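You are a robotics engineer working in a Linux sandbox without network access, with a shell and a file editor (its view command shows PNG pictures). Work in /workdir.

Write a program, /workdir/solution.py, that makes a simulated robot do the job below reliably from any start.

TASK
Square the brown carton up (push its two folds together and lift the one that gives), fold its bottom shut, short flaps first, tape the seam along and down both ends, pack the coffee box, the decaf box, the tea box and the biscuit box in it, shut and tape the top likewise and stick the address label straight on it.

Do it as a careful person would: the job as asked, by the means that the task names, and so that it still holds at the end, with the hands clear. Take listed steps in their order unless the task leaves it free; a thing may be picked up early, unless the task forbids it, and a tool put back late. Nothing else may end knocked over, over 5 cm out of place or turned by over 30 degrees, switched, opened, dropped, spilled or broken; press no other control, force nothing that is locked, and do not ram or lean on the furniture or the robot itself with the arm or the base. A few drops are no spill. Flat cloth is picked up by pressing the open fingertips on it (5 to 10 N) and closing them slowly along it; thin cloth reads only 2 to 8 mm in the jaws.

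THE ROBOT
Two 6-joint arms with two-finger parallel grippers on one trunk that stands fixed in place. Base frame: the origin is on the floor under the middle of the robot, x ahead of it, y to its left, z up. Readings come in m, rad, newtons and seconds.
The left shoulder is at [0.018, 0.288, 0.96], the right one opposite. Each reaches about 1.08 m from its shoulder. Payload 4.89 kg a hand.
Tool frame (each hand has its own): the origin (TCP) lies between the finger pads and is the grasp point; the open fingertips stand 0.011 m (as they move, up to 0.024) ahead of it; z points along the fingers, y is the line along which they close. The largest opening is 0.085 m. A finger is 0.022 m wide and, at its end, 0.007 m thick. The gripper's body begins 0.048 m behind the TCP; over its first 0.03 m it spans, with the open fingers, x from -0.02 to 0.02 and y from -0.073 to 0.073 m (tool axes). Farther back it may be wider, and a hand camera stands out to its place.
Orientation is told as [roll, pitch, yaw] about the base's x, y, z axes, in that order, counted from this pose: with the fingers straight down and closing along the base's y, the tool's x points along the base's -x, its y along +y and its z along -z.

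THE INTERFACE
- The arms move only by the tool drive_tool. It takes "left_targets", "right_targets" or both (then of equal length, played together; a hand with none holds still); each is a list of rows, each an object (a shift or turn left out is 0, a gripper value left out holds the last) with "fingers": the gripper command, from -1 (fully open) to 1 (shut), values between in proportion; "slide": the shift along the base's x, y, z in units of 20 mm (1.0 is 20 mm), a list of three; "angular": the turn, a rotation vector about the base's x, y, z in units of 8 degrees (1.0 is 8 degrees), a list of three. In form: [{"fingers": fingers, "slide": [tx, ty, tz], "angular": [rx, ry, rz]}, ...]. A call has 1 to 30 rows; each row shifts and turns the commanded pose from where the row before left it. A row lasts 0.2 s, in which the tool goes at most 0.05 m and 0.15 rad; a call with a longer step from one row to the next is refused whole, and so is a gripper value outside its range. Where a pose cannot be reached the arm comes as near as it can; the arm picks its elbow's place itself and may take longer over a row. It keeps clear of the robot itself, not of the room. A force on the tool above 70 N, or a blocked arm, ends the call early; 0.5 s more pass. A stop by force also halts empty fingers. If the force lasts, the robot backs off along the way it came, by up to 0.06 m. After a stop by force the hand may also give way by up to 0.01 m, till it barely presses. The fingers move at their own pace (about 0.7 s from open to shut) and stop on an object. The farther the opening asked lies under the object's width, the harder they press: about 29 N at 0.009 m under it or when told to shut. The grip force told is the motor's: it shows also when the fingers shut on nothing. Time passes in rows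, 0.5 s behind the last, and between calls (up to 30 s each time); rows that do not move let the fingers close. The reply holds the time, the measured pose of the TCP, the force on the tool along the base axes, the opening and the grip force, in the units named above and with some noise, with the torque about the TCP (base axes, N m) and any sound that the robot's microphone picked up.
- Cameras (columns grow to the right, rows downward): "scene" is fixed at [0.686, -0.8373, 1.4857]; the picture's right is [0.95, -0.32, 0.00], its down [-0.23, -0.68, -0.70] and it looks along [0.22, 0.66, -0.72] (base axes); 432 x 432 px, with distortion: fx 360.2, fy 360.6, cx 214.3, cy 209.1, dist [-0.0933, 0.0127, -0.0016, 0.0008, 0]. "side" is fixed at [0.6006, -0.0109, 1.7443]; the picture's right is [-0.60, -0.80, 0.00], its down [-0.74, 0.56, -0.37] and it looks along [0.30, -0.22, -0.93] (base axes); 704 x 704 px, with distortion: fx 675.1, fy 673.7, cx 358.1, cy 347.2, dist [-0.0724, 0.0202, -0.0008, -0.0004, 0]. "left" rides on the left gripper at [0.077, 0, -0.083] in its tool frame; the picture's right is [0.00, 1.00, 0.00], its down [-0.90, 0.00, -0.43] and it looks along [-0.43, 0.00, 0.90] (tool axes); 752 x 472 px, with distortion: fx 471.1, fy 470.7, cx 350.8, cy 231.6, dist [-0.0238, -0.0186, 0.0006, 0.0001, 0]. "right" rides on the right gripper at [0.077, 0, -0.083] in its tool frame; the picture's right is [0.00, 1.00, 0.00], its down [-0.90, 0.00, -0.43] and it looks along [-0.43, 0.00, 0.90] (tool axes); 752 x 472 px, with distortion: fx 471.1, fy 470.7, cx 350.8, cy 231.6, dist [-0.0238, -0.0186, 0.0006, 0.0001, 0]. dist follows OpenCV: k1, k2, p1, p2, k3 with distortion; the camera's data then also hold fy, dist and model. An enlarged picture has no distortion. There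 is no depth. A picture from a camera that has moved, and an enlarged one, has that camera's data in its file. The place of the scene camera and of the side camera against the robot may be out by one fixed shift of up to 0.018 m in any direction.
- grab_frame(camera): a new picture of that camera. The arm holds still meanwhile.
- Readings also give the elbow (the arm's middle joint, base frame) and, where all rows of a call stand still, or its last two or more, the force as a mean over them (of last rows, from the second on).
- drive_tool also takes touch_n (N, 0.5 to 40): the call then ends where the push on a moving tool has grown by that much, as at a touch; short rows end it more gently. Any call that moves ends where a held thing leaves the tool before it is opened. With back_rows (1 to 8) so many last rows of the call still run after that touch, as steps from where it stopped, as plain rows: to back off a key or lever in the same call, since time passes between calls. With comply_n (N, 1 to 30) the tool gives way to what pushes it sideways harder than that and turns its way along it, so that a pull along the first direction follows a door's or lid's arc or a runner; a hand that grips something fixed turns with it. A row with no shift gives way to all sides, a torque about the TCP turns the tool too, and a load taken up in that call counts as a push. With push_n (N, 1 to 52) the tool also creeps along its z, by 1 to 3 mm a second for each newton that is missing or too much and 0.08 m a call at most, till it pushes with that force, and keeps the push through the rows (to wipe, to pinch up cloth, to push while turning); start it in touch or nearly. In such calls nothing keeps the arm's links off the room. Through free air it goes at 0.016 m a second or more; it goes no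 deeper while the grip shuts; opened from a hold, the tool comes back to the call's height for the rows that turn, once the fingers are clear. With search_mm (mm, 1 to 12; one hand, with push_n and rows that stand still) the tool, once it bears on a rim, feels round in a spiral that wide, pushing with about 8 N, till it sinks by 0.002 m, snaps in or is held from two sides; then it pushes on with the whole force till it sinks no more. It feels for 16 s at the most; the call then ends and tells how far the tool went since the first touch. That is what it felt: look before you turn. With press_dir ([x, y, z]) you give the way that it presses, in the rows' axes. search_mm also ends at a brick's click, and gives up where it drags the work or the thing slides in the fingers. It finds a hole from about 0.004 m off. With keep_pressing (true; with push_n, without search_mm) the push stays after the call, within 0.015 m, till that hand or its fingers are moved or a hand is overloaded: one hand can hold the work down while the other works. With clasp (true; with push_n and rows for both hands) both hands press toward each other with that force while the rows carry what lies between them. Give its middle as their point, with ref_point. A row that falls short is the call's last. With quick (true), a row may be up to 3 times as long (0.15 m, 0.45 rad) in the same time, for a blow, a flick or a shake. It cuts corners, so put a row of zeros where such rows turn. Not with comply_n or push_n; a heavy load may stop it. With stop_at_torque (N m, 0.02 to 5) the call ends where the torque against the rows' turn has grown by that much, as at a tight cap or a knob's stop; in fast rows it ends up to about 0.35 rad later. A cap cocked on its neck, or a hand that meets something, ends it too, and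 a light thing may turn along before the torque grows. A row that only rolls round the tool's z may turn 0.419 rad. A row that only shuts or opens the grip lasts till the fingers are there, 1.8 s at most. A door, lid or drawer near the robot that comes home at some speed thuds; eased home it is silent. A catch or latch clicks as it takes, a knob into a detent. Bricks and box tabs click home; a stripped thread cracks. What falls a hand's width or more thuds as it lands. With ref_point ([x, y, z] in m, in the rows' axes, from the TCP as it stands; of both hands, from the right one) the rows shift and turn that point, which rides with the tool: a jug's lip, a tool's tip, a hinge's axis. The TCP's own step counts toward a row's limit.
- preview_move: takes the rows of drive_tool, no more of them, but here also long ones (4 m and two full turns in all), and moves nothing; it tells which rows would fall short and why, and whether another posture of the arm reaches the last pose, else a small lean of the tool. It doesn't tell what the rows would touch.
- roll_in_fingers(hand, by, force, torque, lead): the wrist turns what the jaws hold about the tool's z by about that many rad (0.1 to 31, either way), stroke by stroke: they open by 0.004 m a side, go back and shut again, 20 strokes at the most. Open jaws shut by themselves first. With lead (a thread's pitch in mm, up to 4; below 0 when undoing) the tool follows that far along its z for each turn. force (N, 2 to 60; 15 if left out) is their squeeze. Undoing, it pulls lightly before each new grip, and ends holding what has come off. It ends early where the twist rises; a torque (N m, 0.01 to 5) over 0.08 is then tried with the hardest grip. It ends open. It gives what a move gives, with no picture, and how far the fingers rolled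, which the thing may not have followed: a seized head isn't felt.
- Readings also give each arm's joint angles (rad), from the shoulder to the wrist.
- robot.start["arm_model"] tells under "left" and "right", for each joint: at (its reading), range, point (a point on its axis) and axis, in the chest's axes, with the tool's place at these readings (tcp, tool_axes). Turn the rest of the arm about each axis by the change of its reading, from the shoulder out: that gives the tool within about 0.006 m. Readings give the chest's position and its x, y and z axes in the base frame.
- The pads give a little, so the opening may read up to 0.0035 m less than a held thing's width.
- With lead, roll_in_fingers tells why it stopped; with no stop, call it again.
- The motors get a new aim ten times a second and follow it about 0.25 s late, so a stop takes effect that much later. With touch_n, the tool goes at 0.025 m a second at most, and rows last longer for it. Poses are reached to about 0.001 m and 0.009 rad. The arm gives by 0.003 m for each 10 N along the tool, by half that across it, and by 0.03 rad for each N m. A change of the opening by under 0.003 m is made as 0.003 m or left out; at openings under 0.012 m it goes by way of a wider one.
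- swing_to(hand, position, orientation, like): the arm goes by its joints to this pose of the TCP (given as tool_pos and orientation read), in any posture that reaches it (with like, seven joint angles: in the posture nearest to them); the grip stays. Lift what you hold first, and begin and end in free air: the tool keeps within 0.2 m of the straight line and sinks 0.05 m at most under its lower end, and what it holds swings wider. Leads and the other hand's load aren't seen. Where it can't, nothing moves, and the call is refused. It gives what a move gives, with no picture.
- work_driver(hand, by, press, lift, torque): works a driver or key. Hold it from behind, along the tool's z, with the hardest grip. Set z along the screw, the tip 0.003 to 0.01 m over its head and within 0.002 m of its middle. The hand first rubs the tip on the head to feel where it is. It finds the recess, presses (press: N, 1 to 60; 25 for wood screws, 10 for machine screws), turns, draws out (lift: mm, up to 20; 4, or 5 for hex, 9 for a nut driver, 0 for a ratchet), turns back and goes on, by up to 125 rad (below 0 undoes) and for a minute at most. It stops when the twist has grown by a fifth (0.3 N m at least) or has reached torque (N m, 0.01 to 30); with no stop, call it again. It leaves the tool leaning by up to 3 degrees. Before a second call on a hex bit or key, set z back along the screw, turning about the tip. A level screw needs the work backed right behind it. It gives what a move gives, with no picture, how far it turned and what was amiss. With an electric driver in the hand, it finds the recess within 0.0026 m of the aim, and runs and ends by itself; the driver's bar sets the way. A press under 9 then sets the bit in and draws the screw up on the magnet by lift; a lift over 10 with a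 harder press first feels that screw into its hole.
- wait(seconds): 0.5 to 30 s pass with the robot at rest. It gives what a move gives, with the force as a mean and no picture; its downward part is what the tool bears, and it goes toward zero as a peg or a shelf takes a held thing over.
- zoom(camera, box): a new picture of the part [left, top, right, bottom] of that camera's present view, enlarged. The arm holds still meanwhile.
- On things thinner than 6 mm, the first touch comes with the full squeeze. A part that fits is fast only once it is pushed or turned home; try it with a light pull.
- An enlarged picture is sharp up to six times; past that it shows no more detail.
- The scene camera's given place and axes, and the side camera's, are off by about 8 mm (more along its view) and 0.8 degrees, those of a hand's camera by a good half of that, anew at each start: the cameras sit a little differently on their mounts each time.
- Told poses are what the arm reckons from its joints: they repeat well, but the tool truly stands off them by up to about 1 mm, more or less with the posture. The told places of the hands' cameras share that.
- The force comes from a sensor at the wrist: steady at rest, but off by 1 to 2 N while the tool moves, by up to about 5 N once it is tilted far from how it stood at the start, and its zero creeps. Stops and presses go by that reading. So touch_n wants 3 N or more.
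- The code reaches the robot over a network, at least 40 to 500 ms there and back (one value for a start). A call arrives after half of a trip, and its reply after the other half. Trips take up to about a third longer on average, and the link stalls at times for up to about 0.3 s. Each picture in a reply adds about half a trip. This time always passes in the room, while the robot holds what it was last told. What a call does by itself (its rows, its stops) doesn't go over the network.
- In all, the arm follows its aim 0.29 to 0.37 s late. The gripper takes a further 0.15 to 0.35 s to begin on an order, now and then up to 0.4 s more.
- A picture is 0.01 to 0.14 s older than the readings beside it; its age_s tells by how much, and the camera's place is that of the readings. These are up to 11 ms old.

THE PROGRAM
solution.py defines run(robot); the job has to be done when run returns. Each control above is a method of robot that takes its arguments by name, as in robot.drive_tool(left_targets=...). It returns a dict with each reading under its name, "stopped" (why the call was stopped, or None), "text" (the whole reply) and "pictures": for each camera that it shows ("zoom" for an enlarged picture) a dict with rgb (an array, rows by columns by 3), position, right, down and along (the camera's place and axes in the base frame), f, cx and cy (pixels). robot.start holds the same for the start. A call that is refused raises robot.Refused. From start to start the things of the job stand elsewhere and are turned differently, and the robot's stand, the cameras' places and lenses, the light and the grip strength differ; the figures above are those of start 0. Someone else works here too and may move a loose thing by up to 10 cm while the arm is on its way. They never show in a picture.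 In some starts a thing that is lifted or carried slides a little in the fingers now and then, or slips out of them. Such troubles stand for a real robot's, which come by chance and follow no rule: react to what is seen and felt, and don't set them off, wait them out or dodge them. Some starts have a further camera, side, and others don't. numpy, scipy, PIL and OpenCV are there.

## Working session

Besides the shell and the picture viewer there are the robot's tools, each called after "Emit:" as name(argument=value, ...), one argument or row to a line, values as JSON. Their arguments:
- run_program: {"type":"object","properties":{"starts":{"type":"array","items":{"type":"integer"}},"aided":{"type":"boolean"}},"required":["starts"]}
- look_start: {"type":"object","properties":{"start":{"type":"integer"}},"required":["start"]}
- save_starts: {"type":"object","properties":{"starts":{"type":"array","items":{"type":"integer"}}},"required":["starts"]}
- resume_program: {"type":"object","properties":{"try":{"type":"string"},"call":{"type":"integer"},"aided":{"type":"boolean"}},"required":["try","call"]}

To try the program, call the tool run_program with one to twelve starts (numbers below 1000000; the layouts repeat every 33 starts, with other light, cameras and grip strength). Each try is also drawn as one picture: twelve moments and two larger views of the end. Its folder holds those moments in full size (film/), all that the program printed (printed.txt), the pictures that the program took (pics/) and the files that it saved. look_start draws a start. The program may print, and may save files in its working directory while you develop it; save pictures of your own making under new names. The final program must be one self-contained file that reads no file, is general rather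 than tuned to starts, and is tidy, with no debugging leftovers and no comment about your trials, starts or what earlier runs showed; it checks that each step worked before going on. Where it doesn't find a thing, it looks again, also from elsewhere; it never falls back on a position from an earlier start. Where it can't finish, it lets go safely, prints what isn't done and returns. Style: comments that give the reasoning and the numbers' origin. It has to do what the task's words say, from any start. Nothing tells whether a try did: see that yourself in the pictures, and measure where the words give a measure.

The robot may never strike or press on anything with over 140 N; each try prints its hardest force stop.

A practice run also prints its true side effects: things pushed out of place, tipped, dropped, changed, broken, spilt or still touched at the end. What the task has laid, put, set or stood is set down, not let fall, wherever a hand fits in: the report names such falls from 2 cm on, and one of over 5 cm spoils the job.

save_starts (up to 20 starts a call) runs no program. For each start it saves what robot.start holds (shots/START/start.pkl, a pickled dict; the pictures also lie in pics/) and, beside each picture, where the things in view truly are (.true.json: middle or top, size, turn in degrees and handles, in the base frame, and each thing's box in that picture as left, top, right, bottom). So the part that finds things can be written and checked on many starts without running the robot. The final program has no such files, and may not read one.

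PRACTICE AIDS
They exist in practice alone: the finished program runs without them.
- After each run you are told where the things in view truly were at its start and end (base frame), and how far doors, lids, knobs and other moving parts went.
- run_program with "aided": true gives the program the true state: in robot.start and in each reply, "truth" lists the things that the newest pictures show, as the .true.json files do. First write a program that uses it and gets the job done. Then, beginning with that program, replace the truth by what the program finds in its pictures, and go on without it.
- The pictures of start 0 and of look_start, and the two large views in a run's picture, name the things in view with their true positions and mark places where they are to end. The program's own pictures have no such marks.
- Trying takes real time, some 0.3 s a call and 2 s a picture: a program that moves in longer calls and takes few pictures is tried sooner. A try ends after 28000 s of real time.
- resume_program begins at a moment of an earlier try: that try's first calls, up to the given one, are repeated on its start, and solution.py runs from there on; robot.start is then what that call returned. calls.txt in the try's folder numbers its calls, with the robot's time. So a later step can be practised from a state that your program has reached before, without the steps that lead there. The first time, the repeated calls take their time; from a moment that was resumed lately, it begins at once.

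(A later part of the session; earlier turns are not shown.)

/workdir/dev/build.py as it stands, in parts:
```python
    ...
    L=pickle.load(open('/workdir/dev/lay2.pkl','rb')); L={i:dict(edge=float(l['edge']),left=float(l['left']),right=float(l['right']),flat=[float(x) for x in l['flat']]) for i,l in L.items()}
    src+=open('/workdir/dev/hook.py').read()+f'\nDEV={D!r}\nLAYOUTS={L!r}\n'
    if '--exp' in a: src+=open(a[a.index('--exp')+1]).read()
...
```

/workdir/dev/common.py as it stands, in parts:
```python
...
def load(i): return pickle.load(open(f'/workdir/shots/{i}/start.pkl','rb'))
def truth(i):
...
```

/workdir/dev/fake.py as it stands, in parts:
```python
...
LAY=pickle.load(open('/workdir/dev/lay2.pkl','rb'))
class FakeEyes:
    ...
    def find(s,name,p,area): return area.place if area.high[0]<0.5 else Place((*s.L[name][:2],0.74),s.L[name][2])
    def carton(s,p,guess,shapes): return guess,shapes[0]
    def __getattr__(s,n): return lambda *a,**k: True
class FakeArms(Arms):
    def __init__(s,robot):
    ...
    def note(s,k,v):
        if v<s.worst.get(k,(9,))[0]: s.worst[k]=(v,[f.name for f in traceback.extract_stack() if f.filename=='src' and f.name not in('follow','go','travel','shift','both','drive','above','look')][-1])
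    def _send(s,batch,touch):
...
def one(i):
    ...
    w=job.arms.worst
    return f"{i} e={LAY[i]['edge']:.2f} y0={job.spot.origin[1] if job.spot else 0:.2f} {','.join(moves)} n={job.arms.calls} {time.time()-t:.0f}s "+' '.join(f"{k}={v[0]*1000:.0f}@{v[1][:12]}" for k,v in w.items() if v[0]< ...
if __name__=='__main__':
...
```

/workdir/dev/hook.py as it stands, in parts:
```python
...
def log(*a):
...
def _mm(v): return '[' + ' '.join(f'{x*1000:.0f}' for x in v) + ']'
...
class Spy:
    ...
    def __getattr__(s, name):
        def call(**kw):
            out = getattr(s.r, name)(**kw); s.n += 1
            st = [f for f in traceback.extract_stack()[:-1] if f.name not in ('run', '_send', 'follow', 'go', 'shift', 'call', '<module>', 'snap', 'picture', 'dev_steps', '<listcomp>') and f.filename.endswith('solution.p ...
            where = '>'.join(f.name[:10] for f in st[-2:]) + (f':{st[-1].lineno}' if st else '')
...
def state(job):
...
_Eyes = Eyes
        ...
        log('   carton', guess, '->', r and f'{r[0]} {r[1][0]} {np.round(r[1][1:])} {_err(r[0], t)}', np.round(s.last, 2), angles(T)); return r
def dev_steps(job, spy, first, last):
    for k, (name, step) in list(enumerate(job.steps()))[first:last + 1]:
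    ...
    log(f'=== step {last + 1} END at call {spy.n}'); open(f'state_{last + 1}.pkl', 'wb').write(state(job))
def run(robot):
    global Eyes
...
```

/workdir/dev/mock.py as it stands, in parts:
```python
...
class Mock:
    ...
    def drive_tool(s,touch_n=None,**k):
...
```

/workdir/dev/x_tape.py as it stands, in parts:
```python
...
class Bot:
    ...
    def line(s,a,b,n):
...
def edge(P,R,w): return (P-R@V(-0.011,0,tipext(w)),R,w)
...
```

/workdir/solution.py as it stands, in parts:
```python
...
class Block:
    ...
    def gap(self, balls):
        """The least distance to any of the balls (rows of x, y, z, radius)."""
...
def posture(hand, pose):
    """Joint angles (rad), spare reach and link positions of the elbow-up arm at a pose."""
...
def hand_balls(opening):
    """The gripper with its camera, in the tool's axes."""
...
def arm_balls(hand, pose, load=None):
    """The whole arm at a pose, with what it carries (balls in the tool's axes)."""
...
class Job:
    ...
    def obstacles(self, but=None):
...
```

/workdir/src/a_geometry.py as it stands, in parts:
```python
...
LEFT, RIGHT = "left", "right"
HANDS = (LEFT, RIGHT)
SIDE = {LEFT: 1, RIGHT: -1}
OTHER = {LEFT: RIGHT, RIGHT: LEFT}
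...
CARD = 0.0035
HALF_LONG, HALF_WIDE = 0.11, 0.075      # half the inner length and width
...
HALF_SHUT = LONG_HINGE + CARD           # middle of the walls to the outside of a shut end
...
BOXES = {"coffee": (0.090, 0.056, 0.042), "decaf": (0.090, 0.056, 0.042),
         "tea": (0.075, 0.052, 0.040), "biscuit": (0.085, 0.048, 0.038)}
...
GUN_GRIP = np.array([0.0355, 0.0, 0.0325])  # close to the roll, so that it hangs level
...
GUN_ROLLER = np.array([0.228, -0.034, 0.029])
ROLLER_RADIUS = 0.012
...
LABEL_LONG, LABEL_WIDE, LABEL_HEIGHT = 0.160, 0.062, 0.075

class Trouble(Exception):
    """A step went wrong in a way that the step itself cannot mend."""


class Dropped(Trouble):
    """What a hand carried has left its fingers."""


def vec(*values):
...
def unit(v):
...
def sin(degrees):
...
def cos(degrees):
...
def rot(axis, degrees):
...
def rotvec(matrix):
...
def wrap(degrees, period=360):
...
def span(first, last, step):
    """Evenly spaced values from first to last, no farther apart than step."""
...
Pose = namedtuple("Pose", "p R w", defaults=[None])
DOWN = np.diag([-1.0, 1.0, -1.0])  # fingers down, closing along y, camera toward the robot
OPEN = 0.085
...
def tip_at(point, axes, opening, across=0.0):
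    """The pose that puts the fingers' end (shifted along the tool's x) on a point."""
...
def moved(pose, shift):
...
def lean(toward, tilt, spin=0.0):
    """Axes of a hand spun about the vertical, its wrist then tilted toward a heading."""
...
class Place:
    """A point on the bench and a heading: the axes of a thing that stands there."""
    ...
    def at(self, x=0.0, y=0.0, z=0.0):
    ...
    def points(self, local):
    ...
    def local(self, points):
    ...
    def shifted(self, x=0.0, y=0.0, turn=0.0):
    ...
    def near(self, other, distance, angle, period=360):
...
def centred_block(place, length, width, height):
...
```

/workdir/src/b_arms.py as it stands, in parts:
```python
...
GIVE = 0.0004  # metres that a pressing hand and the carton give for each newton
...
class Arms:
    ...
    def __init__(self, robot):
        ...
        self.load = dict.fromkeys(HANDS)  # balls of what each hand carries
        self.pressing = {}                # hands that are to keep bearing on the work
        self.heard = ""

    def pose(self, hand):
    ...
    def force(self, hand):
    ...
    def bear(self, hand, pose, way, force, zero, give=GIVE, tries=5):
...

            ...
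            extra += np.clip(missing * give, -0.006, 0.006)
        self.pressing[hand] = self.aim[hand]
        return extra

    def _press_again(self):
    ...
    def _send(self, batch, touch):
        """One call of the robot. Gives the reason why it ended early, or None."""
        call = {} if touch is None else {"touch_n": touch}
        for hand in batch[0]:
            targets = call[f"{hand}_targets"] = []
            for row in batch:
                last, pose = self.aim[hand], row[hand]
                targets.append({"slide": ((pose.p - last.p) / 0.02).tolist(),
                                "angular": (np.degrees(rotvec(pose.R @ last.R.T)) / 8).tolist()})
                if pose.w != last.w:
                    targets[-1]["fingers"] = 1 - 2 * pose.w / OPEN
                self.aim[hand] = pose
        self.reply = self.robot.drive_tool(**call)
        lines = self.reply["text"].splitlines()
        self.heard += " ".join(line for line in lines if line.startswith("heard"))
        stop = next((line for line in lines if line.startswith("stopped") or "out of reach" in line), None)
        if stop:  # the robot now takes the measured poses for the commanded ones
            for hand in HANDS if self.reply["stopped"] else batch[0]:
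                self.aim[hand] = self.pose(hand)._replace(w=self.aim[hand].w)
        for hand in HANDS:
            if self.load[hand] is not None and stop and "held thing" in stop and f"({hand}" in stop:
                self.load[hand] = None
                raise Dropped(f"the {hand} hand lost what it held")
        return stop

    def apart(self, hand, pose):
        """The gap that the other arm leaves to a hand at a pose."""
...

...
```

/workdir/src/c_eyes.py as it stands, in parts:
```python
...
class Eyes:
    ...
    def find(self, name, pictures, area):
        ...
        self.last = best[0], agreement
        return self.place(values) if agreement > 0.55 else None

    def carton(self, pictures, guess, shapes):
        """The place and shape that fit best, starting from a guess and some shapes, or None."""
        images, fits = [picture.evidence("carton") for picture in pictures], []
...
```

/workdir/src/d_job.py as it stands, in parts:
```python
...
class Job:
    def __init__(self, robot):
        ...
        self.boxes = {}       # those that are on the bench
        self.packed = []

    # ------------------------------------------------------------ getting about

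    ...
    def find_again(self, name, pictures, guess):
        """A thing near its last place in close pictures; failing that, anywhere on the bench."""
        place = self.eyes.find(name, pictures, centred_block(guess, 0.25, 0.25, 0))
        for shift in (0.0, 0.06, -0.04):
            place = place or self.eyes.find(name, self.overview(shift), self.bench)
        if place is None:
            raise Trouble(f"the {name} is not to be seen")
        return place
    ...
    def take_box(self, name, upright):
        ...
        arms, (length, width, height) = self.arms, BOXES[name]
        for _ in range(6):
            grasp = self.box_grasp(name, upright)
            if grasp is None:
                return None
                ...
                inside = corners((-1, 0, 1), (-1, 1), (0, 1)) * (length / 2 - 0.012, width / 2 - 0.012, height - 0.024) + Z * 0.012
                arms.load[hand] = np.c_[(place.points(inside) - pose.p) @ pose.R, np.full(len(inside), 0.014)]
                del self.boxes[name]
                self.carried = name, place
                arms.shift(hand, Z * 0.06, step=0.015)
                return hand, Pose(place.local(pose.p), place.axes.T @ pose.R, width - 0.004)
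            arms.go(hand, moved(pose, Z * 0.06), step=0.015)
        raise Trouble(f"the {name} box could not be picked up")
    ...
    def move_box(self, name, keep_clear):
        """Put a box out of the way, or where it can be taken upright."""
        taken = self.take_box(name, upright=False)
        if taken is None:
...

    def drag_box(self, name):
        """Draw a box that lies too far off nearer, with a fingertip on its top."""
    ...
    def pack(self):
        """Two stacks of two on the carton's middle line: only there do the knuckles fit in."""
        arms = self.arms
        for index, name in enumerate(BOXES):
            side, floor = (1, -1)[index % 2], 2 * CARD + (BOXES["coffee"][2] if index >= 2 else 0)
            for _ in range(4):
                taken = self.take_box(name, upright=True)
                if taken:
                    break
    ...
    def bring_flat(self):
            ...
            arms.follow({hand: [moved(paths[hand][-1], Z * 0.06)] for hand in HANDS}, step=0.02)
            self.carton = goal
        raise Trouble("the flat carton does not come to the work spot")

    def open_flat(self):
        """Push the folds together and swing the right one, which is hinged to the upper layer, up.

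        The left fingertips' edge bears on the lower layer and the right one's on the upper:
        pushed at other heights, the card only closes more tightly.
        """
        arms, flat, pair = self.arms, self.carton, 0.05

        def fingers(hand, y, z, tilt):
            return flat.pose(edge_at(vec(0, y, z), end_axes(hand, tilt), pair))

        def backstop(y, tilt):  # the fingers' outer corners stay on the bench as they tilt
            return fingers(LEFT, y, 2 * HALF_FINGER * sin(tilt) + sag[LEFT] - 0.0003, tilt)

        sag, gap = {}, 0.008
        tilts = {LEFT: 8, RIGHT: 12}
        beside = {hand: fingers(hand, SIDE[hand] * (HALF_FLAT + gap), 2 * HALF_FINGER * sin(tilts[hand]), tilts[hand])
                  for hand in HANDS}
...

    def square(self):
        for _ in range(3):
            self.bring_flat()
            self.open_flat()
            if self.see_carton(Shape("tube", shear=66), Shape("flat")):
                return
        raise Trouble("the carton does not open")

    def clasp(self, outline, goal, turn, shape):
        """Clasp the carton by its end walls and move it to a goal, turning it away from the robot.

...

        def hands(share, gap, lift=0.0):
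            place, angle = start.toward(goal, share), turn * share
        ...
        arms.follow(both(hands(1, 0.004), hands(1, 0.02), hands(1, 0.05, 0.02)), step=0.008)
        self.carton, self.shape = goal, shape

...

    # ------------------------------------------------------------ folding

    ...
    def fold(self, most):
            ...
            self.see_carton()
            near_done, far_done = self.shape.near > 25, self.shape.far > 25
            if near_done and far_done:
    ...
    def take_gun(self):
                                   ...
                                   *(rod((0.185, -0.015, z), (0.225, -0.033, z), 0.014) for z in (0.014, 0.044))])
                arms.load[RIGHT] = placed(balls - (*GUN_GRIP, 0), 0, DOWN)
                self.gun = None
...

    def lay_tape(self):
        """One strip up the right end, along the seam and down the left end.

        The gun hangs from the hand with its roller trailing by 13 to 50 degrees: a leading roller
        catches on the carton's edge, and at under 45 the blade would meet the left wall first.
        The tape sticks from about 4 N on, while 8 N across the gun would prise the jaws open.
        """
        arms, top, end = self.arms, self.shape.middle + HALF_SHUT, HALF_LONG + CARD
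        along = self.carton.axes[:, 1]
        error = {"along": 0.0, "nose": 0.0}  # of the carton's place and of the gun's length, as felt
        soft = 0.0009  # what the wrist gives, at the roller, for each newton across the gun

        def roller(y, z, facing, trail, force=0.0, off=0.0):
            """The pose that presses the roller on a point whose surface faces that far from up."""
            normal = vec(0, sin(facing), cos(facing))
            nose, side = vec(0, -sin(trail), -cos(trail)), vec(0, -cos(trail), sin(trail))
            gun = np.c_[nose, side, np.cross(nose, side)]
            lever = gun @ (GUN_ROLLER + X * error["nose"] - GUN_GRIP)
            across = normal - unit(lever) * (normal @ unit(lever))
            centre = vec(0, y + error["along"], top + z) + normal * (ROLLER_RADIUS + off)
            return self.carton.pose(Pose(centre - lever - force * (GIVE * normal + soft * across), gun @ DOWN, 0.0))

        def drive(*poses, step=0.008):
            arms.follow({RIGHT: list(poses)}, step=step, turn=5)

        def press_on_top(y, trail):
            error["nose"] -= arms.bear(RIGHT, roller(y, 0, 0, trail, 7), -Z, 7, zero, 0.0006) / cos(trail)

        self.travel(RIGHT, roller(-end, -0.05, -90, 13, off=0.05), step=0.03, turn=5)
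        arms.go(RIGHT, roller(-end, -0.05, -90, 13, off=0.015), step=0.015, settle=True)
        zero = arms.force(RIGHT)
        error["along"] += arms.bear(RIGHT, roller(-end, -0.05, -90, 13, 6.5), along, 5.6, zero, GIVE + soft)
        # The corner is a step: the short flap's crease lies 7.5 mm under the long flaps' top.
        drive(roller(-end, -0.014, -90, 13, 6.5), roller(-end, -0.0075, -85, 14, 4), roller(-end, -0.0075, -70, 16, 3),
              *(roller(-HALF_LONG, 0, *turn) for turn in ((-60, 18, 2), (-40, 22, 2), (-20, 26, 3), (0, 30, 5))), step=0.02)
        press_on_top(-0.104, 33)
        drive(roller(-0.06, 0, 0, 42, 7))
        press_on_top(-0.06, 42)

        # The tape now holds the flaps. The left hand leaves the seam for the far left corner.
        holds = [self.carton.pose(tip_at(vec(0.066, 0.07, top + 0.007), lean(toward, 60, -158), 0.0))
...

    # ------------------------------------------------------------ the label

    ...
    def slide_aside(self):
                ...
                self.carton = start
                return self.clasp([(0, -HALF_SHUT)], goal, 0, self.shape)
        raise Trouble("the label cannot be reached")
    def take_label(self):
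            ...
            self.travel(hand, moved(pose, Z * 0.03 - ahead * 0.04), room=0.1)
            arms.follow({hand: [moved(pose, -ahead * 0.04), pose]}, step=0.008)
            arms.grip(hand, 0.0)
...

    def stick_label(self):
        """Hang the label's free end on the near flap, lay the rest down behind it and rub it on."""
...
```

```bash
cd /workdir && ls -l --time-style=full-iso runs/039_start4/pics | sed -n '2p;$p' | cut -c30-80; python3 - <<'E'
p='src/b_arms.py'; s=open(p).read()
s=s.replace('''        self.pressing = {}                # hands that are to keep bearing on the work
        self.heard = ""
''','''        self.held = {}                    # the opening at which it was taken
        self.pressing = {}                # hands that are to keep bearing on the work
''')
s=s.replace('''        self.pressing[hand] = self.aim[hand]
        return extra
''','''        if missing > 0.6 * force:
            raise Trouble(f"the {hand} hand finds nothing to press on")
        self.pressing[hand] = self.aim[hand]
        return extra

    def carry(self, hand, balls):
        self.load[hand], self.held[hand] = balls, self.opening(hand)
''')
a=s.index('        call = {} if touch is None'); b=s.index('    def apart(')
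s=s[:a]+'''        call = {} if touch is None else {"touch_n": touch}
        for hand in batch[0]:
            poses = [self.aim[hand]] + [row[hand] for row in batch]
            call[f"{hand}_targets"] = [{"slide": ((pose.p - last.p) / 0.02).tolist(),
                                        "angular": (np.degrees(rotvec(pose.R @ last.R.T)) / 8).tolist(),
                                        **({"fingers": 1 - 2 * pose.w / OPEN} if pose.w != last.w else {})}
                                       for last, pose in zip(poses, poses[1:])]
        self.reply = self.robot.drive_tool(**call)
        self.aim.update(batch[-1])
        stop = next((line for line in self.reply["text"].splitlines() if line.startswith("stopped") or "out of reach" in line), None)
        if stop:  # the robot now takes the measured poses for the commanded ones
            for hand in HANDS if self.reply["stopped"] else batch[0]:
                self.aim[hand] = self.pose(hand)._replace(w=self.aim[hand].w)
        for hand in HANDS:
            if self.load[hand] is not None and (stop and "held thing" in stop and f"({hand}" in stop
                                                or self.opening(hand) < self.held[hand] - 0.002):
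                self.load[hand] = None
                raise Trouble(f"the {hand} hand has lost what it carried")
        return stop

'''+s[b:]
open(p,'w').write(s)

p='src/a_geometry.py'; s=open(p).read()
s=s.replace('''class Trouble(Exception):
    """A step went wrong in a way that the step itself cannot mend."""


class Dropped(Trouble):
    """What a hand carried has left its fingers."""
''','''class Trouble(Exception):
    """A step went wrong. It is begun again, from what is seen then."""
''')
open(p,'w').write(s)

p='src/c_eyes.py'; s=open(p).read()
s+='''

    def taped(self, pictures, place, top):
        """Whether tape lies along the seam and down both ends, given a picture of each end.

        Tape is redder than card by a tenth, or less blue where the red is overexposed. So the
        middle 24 mm of the strip's 48 are compared with the card on both sides of it.
        """
        across = np.r_[span(-0.012, 0.012, 0.002), span(-0.06, -0.04, 0.002), span(0.04, 0.06, 0.002)]
        middle = np.abs(across) < 0.02
        for picture in pictures:
            side = SIDE[picture.hand]
            stations = ([(side * y, top) for y in span(0, HALF_LONG - 0.012, 0.01)]
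                        + [(side * (HALF_LONG + CARD), top - drop) for drop in (0.018, 0.026, 0.034)])
            grid = place.points([[(x, y, z) for x in across] for y, z in stations])
            red, green, blue = np.log(picture.sample(picture.rgb, grid) + 8.0).transpose(2, 0, 1)
            contrast = np.max([shade[:, middle].mean(axis=1) - shade[:, ~middle].mean(axis=1)
                               for shade in (red - green, (red - blue) / 3)], axis=0)
            self.last = contrast
            if contrast.min() < 0.035:
                return False
        return True

    def label(self, picture, guess, parts):
        """Where the label is, near a guess and given its parts in the guess's axes, or None."""
        values, _, agreement = self.fit([picture], [picture.evidence("label")],
                                        lambda values: [guess.shifted(*values).points(part) for part in parts],
                                        (0, 0, 0), (0.006, 0.006, 4))
        self.last = agreement
        return guess.shifted(*values) if agreement > 0.5 else None
'''
s=s.replace("else None\n\n\n    def taped","else None\n\n    def taped")
open(p,'w').write(s)

p='src/d_job.py'; s=open(p).read()
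def swap(start,end,new):
    global s
    a=s.index(start); b=s.index(end,a) if end else len(s)
    s=s[:a]+new+s[b:]
s=s.replace("arms.load[hand] = np.c_[(place.points(inside) - pose.p) @ pose.R, np.full(len(inside), 0.014)]\n                del self.boxes[name]\n                self.carried = name, place\n                arms.shift(hand, Z * 0.06, step=0.015)\n                return hand, Pose(place.local(pose.p), place.axes.T @ pose.R, width - 0.004)",
"arms.carry(hand, np.c_[(place.points(inside) - pose.p) @ pose.R, np.full(len(inside), 0.014)])\n                grasp = Pose(place.local(pose.p), place.axes.T @ pose.R, width - 0.004)\n                self.carried = name, self.boxes.pop(name), hand, grasp\n                arms.shift(hand, Z * 0.06, step=0.015)\n                return hand, grasp")
swap('        taken = self.take_box(name, upright=False)','    def drag_box','''        if self.take_box(name, upright=False):
            self.park_box(keep_clear)
        else:
            self.drag_box(name)

    def park_box(self, keep_clear):
        name, source, hand, grasp = self.carried
        place = self.parking(hand, name, keep_clear, source.origin, grasp)
        self.travel(hand, moved(place.pose(grasp), Z * 0.05), room=0.08, step=0.03)
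        self.set_down(hand, place.pose(grasp), BOXES[name][1] + 0.016)
        self.boxes[name] = place
        self.arms.shift(hand, Z * 0.06, step=0.02)

''')
s=s.replace('''        arms = self.arms
        for index, name in enumerate(BOXES):
            side,''','''        arms = self.arms
        self.settle()
        for index, name in list(enumerate(BOXES))[len(self.packed):]:
            side,''')
swap('    def square(self):','    def clasp(','''    def square(self):
        tube = Shape("tube", shear=66)
        if self.shape.kind == "tube" and self.see_carton(tube, Shape("flat")):
            return
        self.bring_flat()
        self.open_flat()
        if not self.see_carton(tube, Shape("flat")):
            raise Trouble("the carton has not opened")

''')
swap('    def clasp(','        def hands(share','''    def clasp(self, goal, turn=0):
        """Clasp the carton by its end walls and move it to a goal, turning it away from the robot.

        The hands turn with it, so they begin tilted toward the robot, the more the farther off it stands.
        """
        arms, start = self.arms, self.carton
        outline = np.vstack(self.shape.parts())[:, ::2] - (0, self.shape.middle)

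''')
swap('        self.carton, self.shape = goal, shape','    # ------------------------------------------------------------ folding','''        self.carton = goal

    def tip_over(self, before, after):
        """Give the carton a quarter turn away from the robot, from one shape to the next."""
        if self.see_carton(before, after):
            self.clasp(self.spot, 90)
            self.shape = after
            if not self.see_carton(after, before):
                raise Trouble("the carton has not turned")

    def settle(self):
        """See where the carton stands, and bring it back if it has strayed from the work spot."""
        for _ in range(3):
            self.see_carton()
            if self.carton.near(self.spot, 0.03, 9):
                return
            self.clasp(self.spot)
        raise Trouble("the carton does not stay at the work spot")

''')
swap('        for _ in range(4):\n            self.see_carton()\n            near_done','            near_done, far_done','''        for _ in range(4):
            self.settle()
''')
s=s.replace("arms.load[RIGHT] = placed(balls - (*GUN_GRIP, 0), 0, DOWN)","arms.carry(RIGHT, placed(balls - (*GUN_GRIP, 0), 0, DOWN))")
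swap('    def lay_tape(self):','    # ------------------------------------------------------------ the label','''    def lay_tape(self):
        """One strip up the right end, along the seam and down the left end.

        The tape sticks from about 4 N on, while 0.9 N m about the grip prises the jaws open. So the
        gun points at each face as squarely as the wrist allows, though always with its roller
        trailing: a leading roller catches on the carton's edge.
        """
        arms, top, end = self.arms, self.shape.middle + HALF_SHUT, HALF_LONG + CARD
        felt = np.zeros(3)  # how far the faces lie from where they seemed, in the carton's axes
        soft = 0.0009       # what the wrist gives, at the roller, for each newton across the gun

        def roller(y, z, facing, trail, force=0.0, off=0.0):
            """The pose that presses the roller on a point whose surface faces that far from up."""
            normal = vec(0, sin(facing), cos(facing))
            nose, side = vec(0, -sin(trail), -cos(trail)), vec(0, -cos(trail), sin(trail))
            gun = np.c_[nose, side, np.cross(nose, side)]
            lever = gun @ (GUN_ROLLER - GUN_GRIP)
            across = normal - unit(lever) * (normal @ unit(lever))
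            centre = vec(0, y, top + z) + felt + normal * (ROLLER_RADIUS + off)
            return self.carton.pose(Pose(centre - lever - force * (GIVE * normal + soft * across), gun @ DOWN, 0.0))

        def drive(*poses, step=0.008, settle=False):
            """Gives the force at the end."""
            arms.follow({RIGHT: list(poses)}, step=step, turn=5, settle=settle)
            return arms.force(RIGHT)

        def press(y, z, facing, trail, force, give):
            inward = -vec(0, sin(facing), cos(facing))
            felt[:] += inward * arms.bear(RIGHT, roller(y, z, facing, trail, force), self.carton.axes @ inward, force, zero, give)

        self.travel(RIGHT, roller(-end, -0.05, -90, 13, off=0.05), step=0.03, turn=5)
        zero = drive(roller(-end, -0.05, -90, 13, off=0.015), step=0.015, settle=True)
        press(-end, -0.05, -90, 13, 5.8, GIVE + soft)
        # The corner is a step: the short flap's crease lies 7.5 mm under the long flaps' top.
        drive(roller(-end, -0.014, -90, 13, 5.8), roller(-end, -0.0075, -85, 14, 4), roller(-end, -0.0075, -70, 16, 3),
              *(roller(-HALF_LONG, 0, *turn) for turn in ((-60, 18, 2), (-40, 22, 2), (-20, 26, 3), (0, 28, 5))), step=0.02)
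        press(-0.104, 0, 0, 28, 8, 0.0005)
        drive(roller(-0.06, 0, 0, 28, 8))

        # The tape now holds the flaps. The left hand leaves the seam for the far left corner.
        holds = [self.carton.pose(tip_at(vec(0.066, 0.07, top + 0.007), lean(toward, 60, -158), 0.0))
                 for toward in (45, 50, 55)]
        hold = next((pose for pose in holds if in_reach(LEFT, moved(pose, Z * 0.04), 0.006)), holds[-1])
        arms.pressing[RIGHT] = arms.aim[RIGHT]
        arms.shift(LEFT, Z * 0.04, step=0.012)
        self.travel(LEFT, moved(hold, Z * 0.04))
        arms.bear(LEFT, moved(hold, -Z * 0.009), -Z, 22, arms.force(LEFT))

        for y in (-0.06, 0.02, 0.1):
            drive(roller(y, 0, 0, 28, 8))
            press(y, 0, 0, 28, 8, 0.0005)
        # The roller goes wide round this corner, so that it is sure to be off the top.
        zero = drive(roller(HALF_LONG, 0, 0, 34, 6), roller(HALF_LONG, 0, 25, 46, 3), roller(HALF_LONG, 0, 55, 58, off=0.003),
                     roller(end, -0.004, 80, 66, off=0.006), roller(end, -0.014, 90, 70, off=0.006), settle=True)
        press(end, -0.014, 90, 70, 6, 0.0007)
        drive(roller(end, -0.055, 90, 70, 6), step=0.005)
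        # As the gun is drawn away, the tape parts at the last point pressed.
        drive(roller(end, -0.055, 90, 66, off=0.015), roller(end, -0.05, 90, 30, off=0.045),
              roller(end, 0.06, 90, 16, off=0.06), roller(0, 0.06, 0, 14), step=0.015)
        arms.shift(LEFT, Z * 0.04, step=0.015)

    def taped(self):
        top = self.shape.middle + HALF_SHUT
        pictures = [self.look(hand, self.carton.at(-0.05, SIDE[hand] * 0.3, top + 0.16), self.carton.at(0, SIDE[hand] * 0.08, top + 0.02),
                              self.carton.yaw - SIDE[hand] * 78) for hand in HANDS]
        found = self.eyes.carton(pictures, self.carton, [self.shape])
        return bool(found) and self.eyes.taped(pictures, found[0], top)

    def seal(self, most):
        """Fold the upper flaps and tape them. A strip that has a gap is covered with a whole one."""
        self.fold(most)
        self.take_gun()
        self.hold_seam()
        self.lay_tape()
        self.put_gun_back()
        if not self.taped():
            raise Trouble("the tape does not run from end to end")

''')
s=s.replace("return self.clasp([(0, -HALF_SHUT)], goal, 0, self.shape)","return self.clasp(goal)")
swap('            arms.follow({hand: [moved(pose, -ahead * 0.04), pose]}, step=0.008)','            return hand\n','''            # The label bends about the feeder's edge, 13 mm beyond the fingertips: they are to point at it.
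            pinch = moved(pose, -Z * 0.013 * pose.R[2, 2])
            arms.follow({hand: [moved(pose, -ahead * 0.04), pose, pinch]}, step=0.008)
            arms.grip(hand, 0.0)
            arms.follow({hand: [moved(pinch._replace(w=0.0), Z * up - ahead * back) for up, back in ((0.03, 0.005), (0.125, 0.02))]},
                        step=0.008)
''')
swap('    def stick_label(self):',None,'''    def see_label(self, hand, guess, parts):
        """The label on or over the carton, seen along its middle line, where its bend does not mislead."""
        top = 2 * HALF_SHUT
        return self.eyes.label(self.look(hand, guess.at(0, SIDE[hand] * 0.13, top + 0.26), guess.at(0, -SIDE[hand] * 0.03, top),
                                         guess.yaw - SIDE[hand] * 90), guess, parts)

    def stick_label(self):
        """Lower the label on the near flap, drooping end first, and press it on from the middle outward."""
        arms, top, half = self.arms, 2 * HALF_SHUT, LABEL_WIDE / 2
        self.see_carton()
        hand = self.take_label()
        other, side = OTHER[hand], SIDE[hand]
        seat = self.carton.shifted(-HALF_WIDE / 2)

        def holding(place, y, z, pitch, opening=0.0):
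            return place.pose(tip_at(vec(0, side * y, top + z), rot(Z, -side * 90) @ pinch_axes(hand, pitch), opening))

        def over(y, z, opening=0.03):
            return seat.pose(tip_at(vec(0, side * y, top + z), rot(X, side * 6) @ rot(Y, -6) @ rot(Z, side * 90) @ DOWN, opening))

        def dab(ys, opening):  # rubbing would drag the carton along
            arms.follow({other: [over(y, z, opening) for y in ys for z in (0.008, deep, deep, 0.008)]}, step=0.008)

        self.travel(hand, holding(seat, 0.045, 0.13, 5), room=0.15, step=0.02)
        arms.go(hand, holding(seat, 0.045, 0.06, 5), step=0.006)
        arms.pressing[hand] = arms.aim[hand]
        # Only its end touches so far, and slides freely: a label that has turned in the fingers can be set straight.
        seen = self.see_label(other, seat, [np.array([(x, side * y, top + z) for x in (-half, half) for y, z in ((-0.079, 0), (0.05, 0.062))])])
        if seen is None:
            raise Trouble("the label is not in the fingers")
        straight = Place(seat.points(seen.local(seat.origin) * X), 2 * seat.yaw - seen.yaw)
        arms.follow({hand: [holding(straight, *way) for way in ((0.045, 0.06, 5), (0.055, 0.03, 20), (0.059, 0.014, 32))]},
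                    step=0.005, turn=4)
        arms.pressing[hand] = arms.aim[hand]
        self.travel(other, over(0, 0.04))
        deep = -0.002 - arms.bear(other, over(0, -0.002), -Z, 10, arms.force(other))
        dab((0, -0.023, -0.046, -0.069), 0.03)
        arms.follow({other: [over(0.012, 0.008), over(0.012, deep)]}, step=0.008)
        arms.pressing[other] = arms.aim[other]
        # Pinned down, the label peels off the lower finger as that is drawn back.
        arms.go(hand, holding(straight, 0.059, 0.014, 32, 0.013))
        arms.go(hand, holding(straight, 0.1, 0.014, 32, 0.013), step=0.004)
        arms.go(hand, holding(straight, 0.19, 0.07, 32, 0.013), step=0.015)
        dab((0.012, 0.03, 0.05, 0.069), 0.03)
        dab(span(0.069, -0.069, 0.024), 0.046)
        arms.shift(other, Z * 0.05)
        seen = self.see_label(other, seat, [corners((-half, half), (-LABEL_LONG / 2, LABEL_LONG / 2), [top])])
        if seen is None or not seen.near(seat, 0.02, 5):
            print("The label does not seem to lie straight on the carton.")

    # ------------------------------------------------------------ the whole

    def prepare(self):
        self.survey()
        self.spot = self.choose_spot()

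    def steps(self):
        tube, lying = Shape("tube", shear=62), Shape("lying")
        return [("find the things", self.prepare), ("square the carton", self.square),
                ("stand it on its top flaps", lambda: self.tip_over(tube, Shape("inverted", shear=80))),
                ("shut and tape the bottom", lambda: self.seal(132)),
                ("lay it on its side", lambda: self.tip_over(Shape("inverted", 90, 90, 90, 90), lying)),
                ("stand it upright", lambda: self.tip_over(lying, Shape("upright"))), ("pack the boxes", self.pack),
                ("shut and tape the top", lambda: self.seal(97)), ("stick the label on", self.stick_label)]

    def let_go(self):
        """Take the hands off the work, and put down what they still carry."""
        arms = self.arms
        arms.pressing.clear()
        for hand in HANDS:
            pose = arms.aim[hand]
            if pose.p[2] < self.eyes.height + 0.38:
                back = pose if arms.load[hand] is not None else moved(pose, -pose.R[:, 2] * 0.025)
                arms.follow({hand: [back, self.above(hand, back, 0.12)]}, step=0.015)
        if arms.load[RIGHT] is not None and self.gun is None:
            self.put_gun_back()
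        elif any(load is not None for load in arms.load.values()):
            self.park_box([self.work_zone()])
        for hand in HANDS:
            self.rest(hand)

    def attempt(self, name, step):
        try:
            step()
            return True
        except (Trouble, self.arms.robot.Refused) as trouble:
            print(f"Could not {name}: {trouble}.")
            return False

    def work(self):
        steps = self.steps()
        for index, (name, step) in enumerate(steps):
            for _ in range(4):
                if self.attempt(name, step):
                    break
                self.attempt("let go", self.let_go)
            else:
                return print("Not done: " + "; ".join(name for name, _ in steps[index:]) + ".")
        self.attempt("let go", self.let_go)
        print("The carton is packed, taped and labelled.")


def run(robot):
    Job(robot).work()
''')
s=s.replace('''        for _ in range(6):
            before = self.gun
''','''        self.gun = self.gun or self.find_again("gun", [], self.gun_home)
        for _ in range(6):
            before = self.gun
''')
s=s.replace('''        place = self.eyes.find(name, pictures, centred_block(guess, 0.25, 0.25, 0))
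''','''        place = pictures and self.eyes.find(name, pictures, centred_block(guess, 0.25, 0.25, 0))
''')
s=s.replace('''        if place is None:
            raise Trouble(f"the {name} is not''','''        if not place:
            raise Trouble(f"the {name} is not''')
s=s.replace("        self.packed = []\n","        self.packed = []\n        self.carried = None   # the box last taken: name, former place, hand and grasp\n")
open(p,'w').write(s)

p='dev/hook.py'; s=open(p).read()
a=s.index('def dev_steps'); b=s.index('def run(robot)')
s=s[:a]+'''    def taped(s, pics, place, top):
        r = _Eyes.taped(s, pics, place, top); log('   taped', r, np.round(s.last, 2)); return r
    def label(s, pic, guess, parts):
        r = _Eyes.label(s, pic, guess, parts); t = pic.truth.get('address label')
        log('   label', r and (_mm(guess.local(r.origin)), round(r.yaw - guess.yaw, 1)), round(s.last, 2), 'true', t and (_mm(guess.local(t['centre'])), round(wrap(t['yaw'] - guess.yaw, 180), 1))); return r
_print = print
def print(*a):
    _print(*a); tb = _sys.exc_info()[2]
    log('!!!', *a, '>'.join(f'{f.name}:{f.lineno}' for f in traceback.extract_tb(tb)[2:]) if tb else '')
def dev_steps(job, spy, first, last):
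    import os
    def wrapped(k, name, step):
        def f():
            if not os.path.exists(f'state_{k}.pkl'):
                log(f'=== step {k} {name} at call {spy.n} cpu {_time.process_time():.0f} real {_time.time() - spy.t0:.0f}'); open(f'state_{k}.pkl', 'wb').write(state(job))
            step()
            if k == last: log(f'=== step {k + 1} END at call {spy.n}'); open(f'state_{k + 1}.pkl', 'wb').write(state(job))
        return name, f
    spy.t0 = _time.time(); steps = [wrapped(k, *st) for k, st in enumerate(job.steps())][first:last + 1]
    job.__class__.steps = lambda s: steps
    job.work(); log(f'=== finished at call {spy.n} real {_time.time() - spy.t0:.0f}')
'''+s[b:]
s=s.replace("'dev_steps', '<listcomp>')","'dev_steps', '<listcomp>', 'f', 'work', 'attempt', '<lambda>')")
open(p,'w').write(s)

p='dev/fake.py'; s=open(p).read()
s=s.replace("    def carton(s,p,guess,shapes): return guess,shapes[0]\n","    def carton(s,p,guess,shapes): return guess,shapes[0]\n    def label(s,p,guess,parts): return guess\n")
open(p,'w').write(s)
E
python3 dev/build.py dev && time python3 dev/fake.py 4 10 29 25 18 12 0 7
```

```text
72 1970-01-01 00:00:00.000000000 +0000 000_left.jso
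55 1970-01-01 00:00:00.000000000 +0000 388_left.png
4 e=0.60 y0=-0.16 mc,md,mb n=320 10s arms=-8@fold_long_fl | ok
10 e=0.54 y0=-0.20  n=290 9s arms=-10@fold_long_fl | ok
29 e=0.69 y0=-0.06 mc,md,mt,mb,md,dd,s n=345 15s arms=-1@fold_long_fl | ok
25 e=0.58 y0=-0.18 mc n=296 9s arms=-9@fold_long_fl | ok
18 e=0.53 y0=-0.14 mc,mt,mb n=316 10s arms=-4@fold_long_fl arm-obst=-44@bring_flat | ok
12 e=0.60 y0=-0.07 mc n=297 10s arms=1@fold_long_fl arm-obst=-4@bring_flat | ok
0 e=0.64 y0=-0.12 mc,mt,mb,s n=328 12s arms=-5@fold_long_fl | ok
7 e=0.58 y0=-0.18 mc,md,dd,md,mt,s n=331 13s arms=-9@fold_long_fl | ok
real	0m47.771s
user	1m27.892s
sys	0m0.175s
```

```bash
cd /workdir && python3 - <<'E'
p='src/d_job.py'; s=open(p).read()
s=s.replace("pinch = moved(pose, -Z * 0.013 * pose.R[2, 2])","pinch = moved(pose, -Z * 0.013 * pose.R[2, 2] / (pose.R[:, 2] @ ahead))")
open(p,'w').write(s)
p='dev/fake.py'; s=open(p).read()
s=s.replace('''        if v<s.worst.get(k,(9,))[0]: s.worst[k]=(v,[f.name for f in traceback.extract_stack() if f.filename=='src' and f.name not in('follow','go','travel','shift','both','drive','above','look')][-1])''',
'''        if v<dict(slack=0.003,joint=-0.01,arms=0.035).get(k,0.003):
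            st=[f for f in traceback.extract_stack() if f.filename=='src' and f.name not in('follow','go','travel','shift','both','drive','above','look','press','dab')][-1]
            k=k+'@'+st.name[:12]
            if v<s.worst.get(k,(9,))[0]: s.worst[k]=(v,st.lineno)''')
s=s.replace('''' '.join(f"{k}={v[0]*1000:.0f}@{v[1][:12]}" for k,v in w.items() if v[0]<dict(slack=0.003,joint=-0.01,arms=0.02).get(k,0.003))''','''' '.join(f"{k}:{v[1]}={v[0]*1000:.0f}" for k,v in w.items())''')
open(p,'w').write(s)
E
python3 dev/fake.py 4 10 29 18; python3 dev/build.py dev
```

```text
4 e=0.60 y0=-0.16 mc,md,mb n=320 10s arms@fold_short_f:1278=10 arms@fold_long_fl:1292=-8 arms@fold:1320=23 arms@lay_tape:1419=32 arms@stick_label:1536=30 | ok
10 e=0.54 y0=-0.20  n=290 10s arms@fold_short_f:1278=10 arms@fold_long_fl:1292=-10 arms@fold:1320=19 arms@lay_tape:1419=32 arms@stick_label:1536=30 | ok
29 e=0.69 y0=-0.06 mc,md,mt,mb,md,dd,s n=345 15s arms@fold_short_f:1278=10 arms@fold_long_fl:1292=-1 arms@fold:1320=26 arms@see_carton:934=34 arms@lay_tape:1419=32 arms@stick_label:1536=30 | ok
18 e=0.53 y0=-0.14 mc,mt,mb n=316 10s arm-obst@bring_flat:1129=-44 arms@fold_short_f:1278=10 arms@fold_long_fl:1292=-4 arms@fold:1320=27 arms@lay_tape:1419=32 arms@stick_label:1536=30 | ok
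```

```bash
cd /workdir && sed -n '1129p;1278p;1292p;1419p' solution.py | cut -c1-140; cat > /tmp/d18.py <<'E'
import sys; sys.path.insert(0,'/workdir/dev'); sys.argv=['x']
exec(open('/workdir/dev/fake.py').read().split("if __name__")[0])
old=FakeArms._send; seen=set()
def snd(s,batch,touch):
    for row in batch:
        for h in row:
            if s.job.bench:
                B=arm_balls(h,row[h]); n=len(hand_balls(row[h].w))
                for i,b in enumerate(s.job.obstacles()):
                    g=b.gap(B[:-n])
                    if g<-0.02 and (h,i) not in seen:
                        seen.add((h,i)); k=posture(h,row[h]); print(h,i,b.place.origin,b.low,b.high,round(g,3),row[h].p.round(3),'wrist',k.wrist.round(3),'bend',k.bend.round(3), 'z',row[h].R[:,2].round(2))
    return old(s,batch,touch)
FakeArms._send=snd
print(one(18)); print(LAY[18])
E
python3 /tmp/d18.py
```

```text
                self.travel(hand, moved(paths[hand][0], Z * 0.05))
        arms.follow({LEFT: [on_flap(LEFT, 88, 0.03, 48, 0.015), on_flap(LEFT, 30, 0.05, 48, 0.04)]}, step=0.02)
        self.travel(hand, self.above(hand, on_edge(0, FLAP), 0.03))
            drive(roller(y, 0, 0, 28, 8))
right 6 [0.53 0.   0.74] [ 0.4 -1.5  0. ] [1.    0.159 0.42 ] -0.031 [ 0.903 -0.354  0.852] wrist [ 0.9   -0.389  1.091] bend [ 0.801 -0.377  1.092] z [ 0.01  0.14 -0.99]
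18 e=0.53 y0=-0.14 mc,mt,mb n=316 13s arm-obst@bring_flat:1129=-44 arms@fold_short_f:1278=10 arms@fold_long_fl:1292=-4 arms@fold:1320=27 arms@lay_tape:1419=32 arms@stick_label:1536=30 | ok
{'edge': 0.53, 'left': np.float64(0.46499999999999997), 'right': np.float64(-0.785), 'flat': (0.840049287480466, -0.2068254893141276, 27.0), 'coffee': (0.598, 0.017, -45.0), 'decaf': (0.64, 0.263, 172.0), 'tea': (0.698, 0.078, -82.0), 'biscuit': (0.807, 0.158, -82.0), 'label': (0.918, 0.109, -2.0), 'gun': (0.6619168272288474, -0.5157071747399705, -16.0)}
```

```bash
cd /workdir && cat > dev/sum <<'E'
#!/bin/bash
# short account of the last N runs
for d in $(ls -d /workdir/runs/*/ | tail -${1:-1}); do echo "## $(basename $d)"; grep -E "^!!!|finished|taped|  label |Error|Traceback|thud|force limit|stopped in row.*(blocked|force on the tool is|above)" $d/log.txt | sed -E 's/ [LR]\[[^>]*>>/ >>/' | cut -c1-${W:-170} | head -${H:-25}; done
E
chmod +x dev/sum
```

```text
(no output)
```

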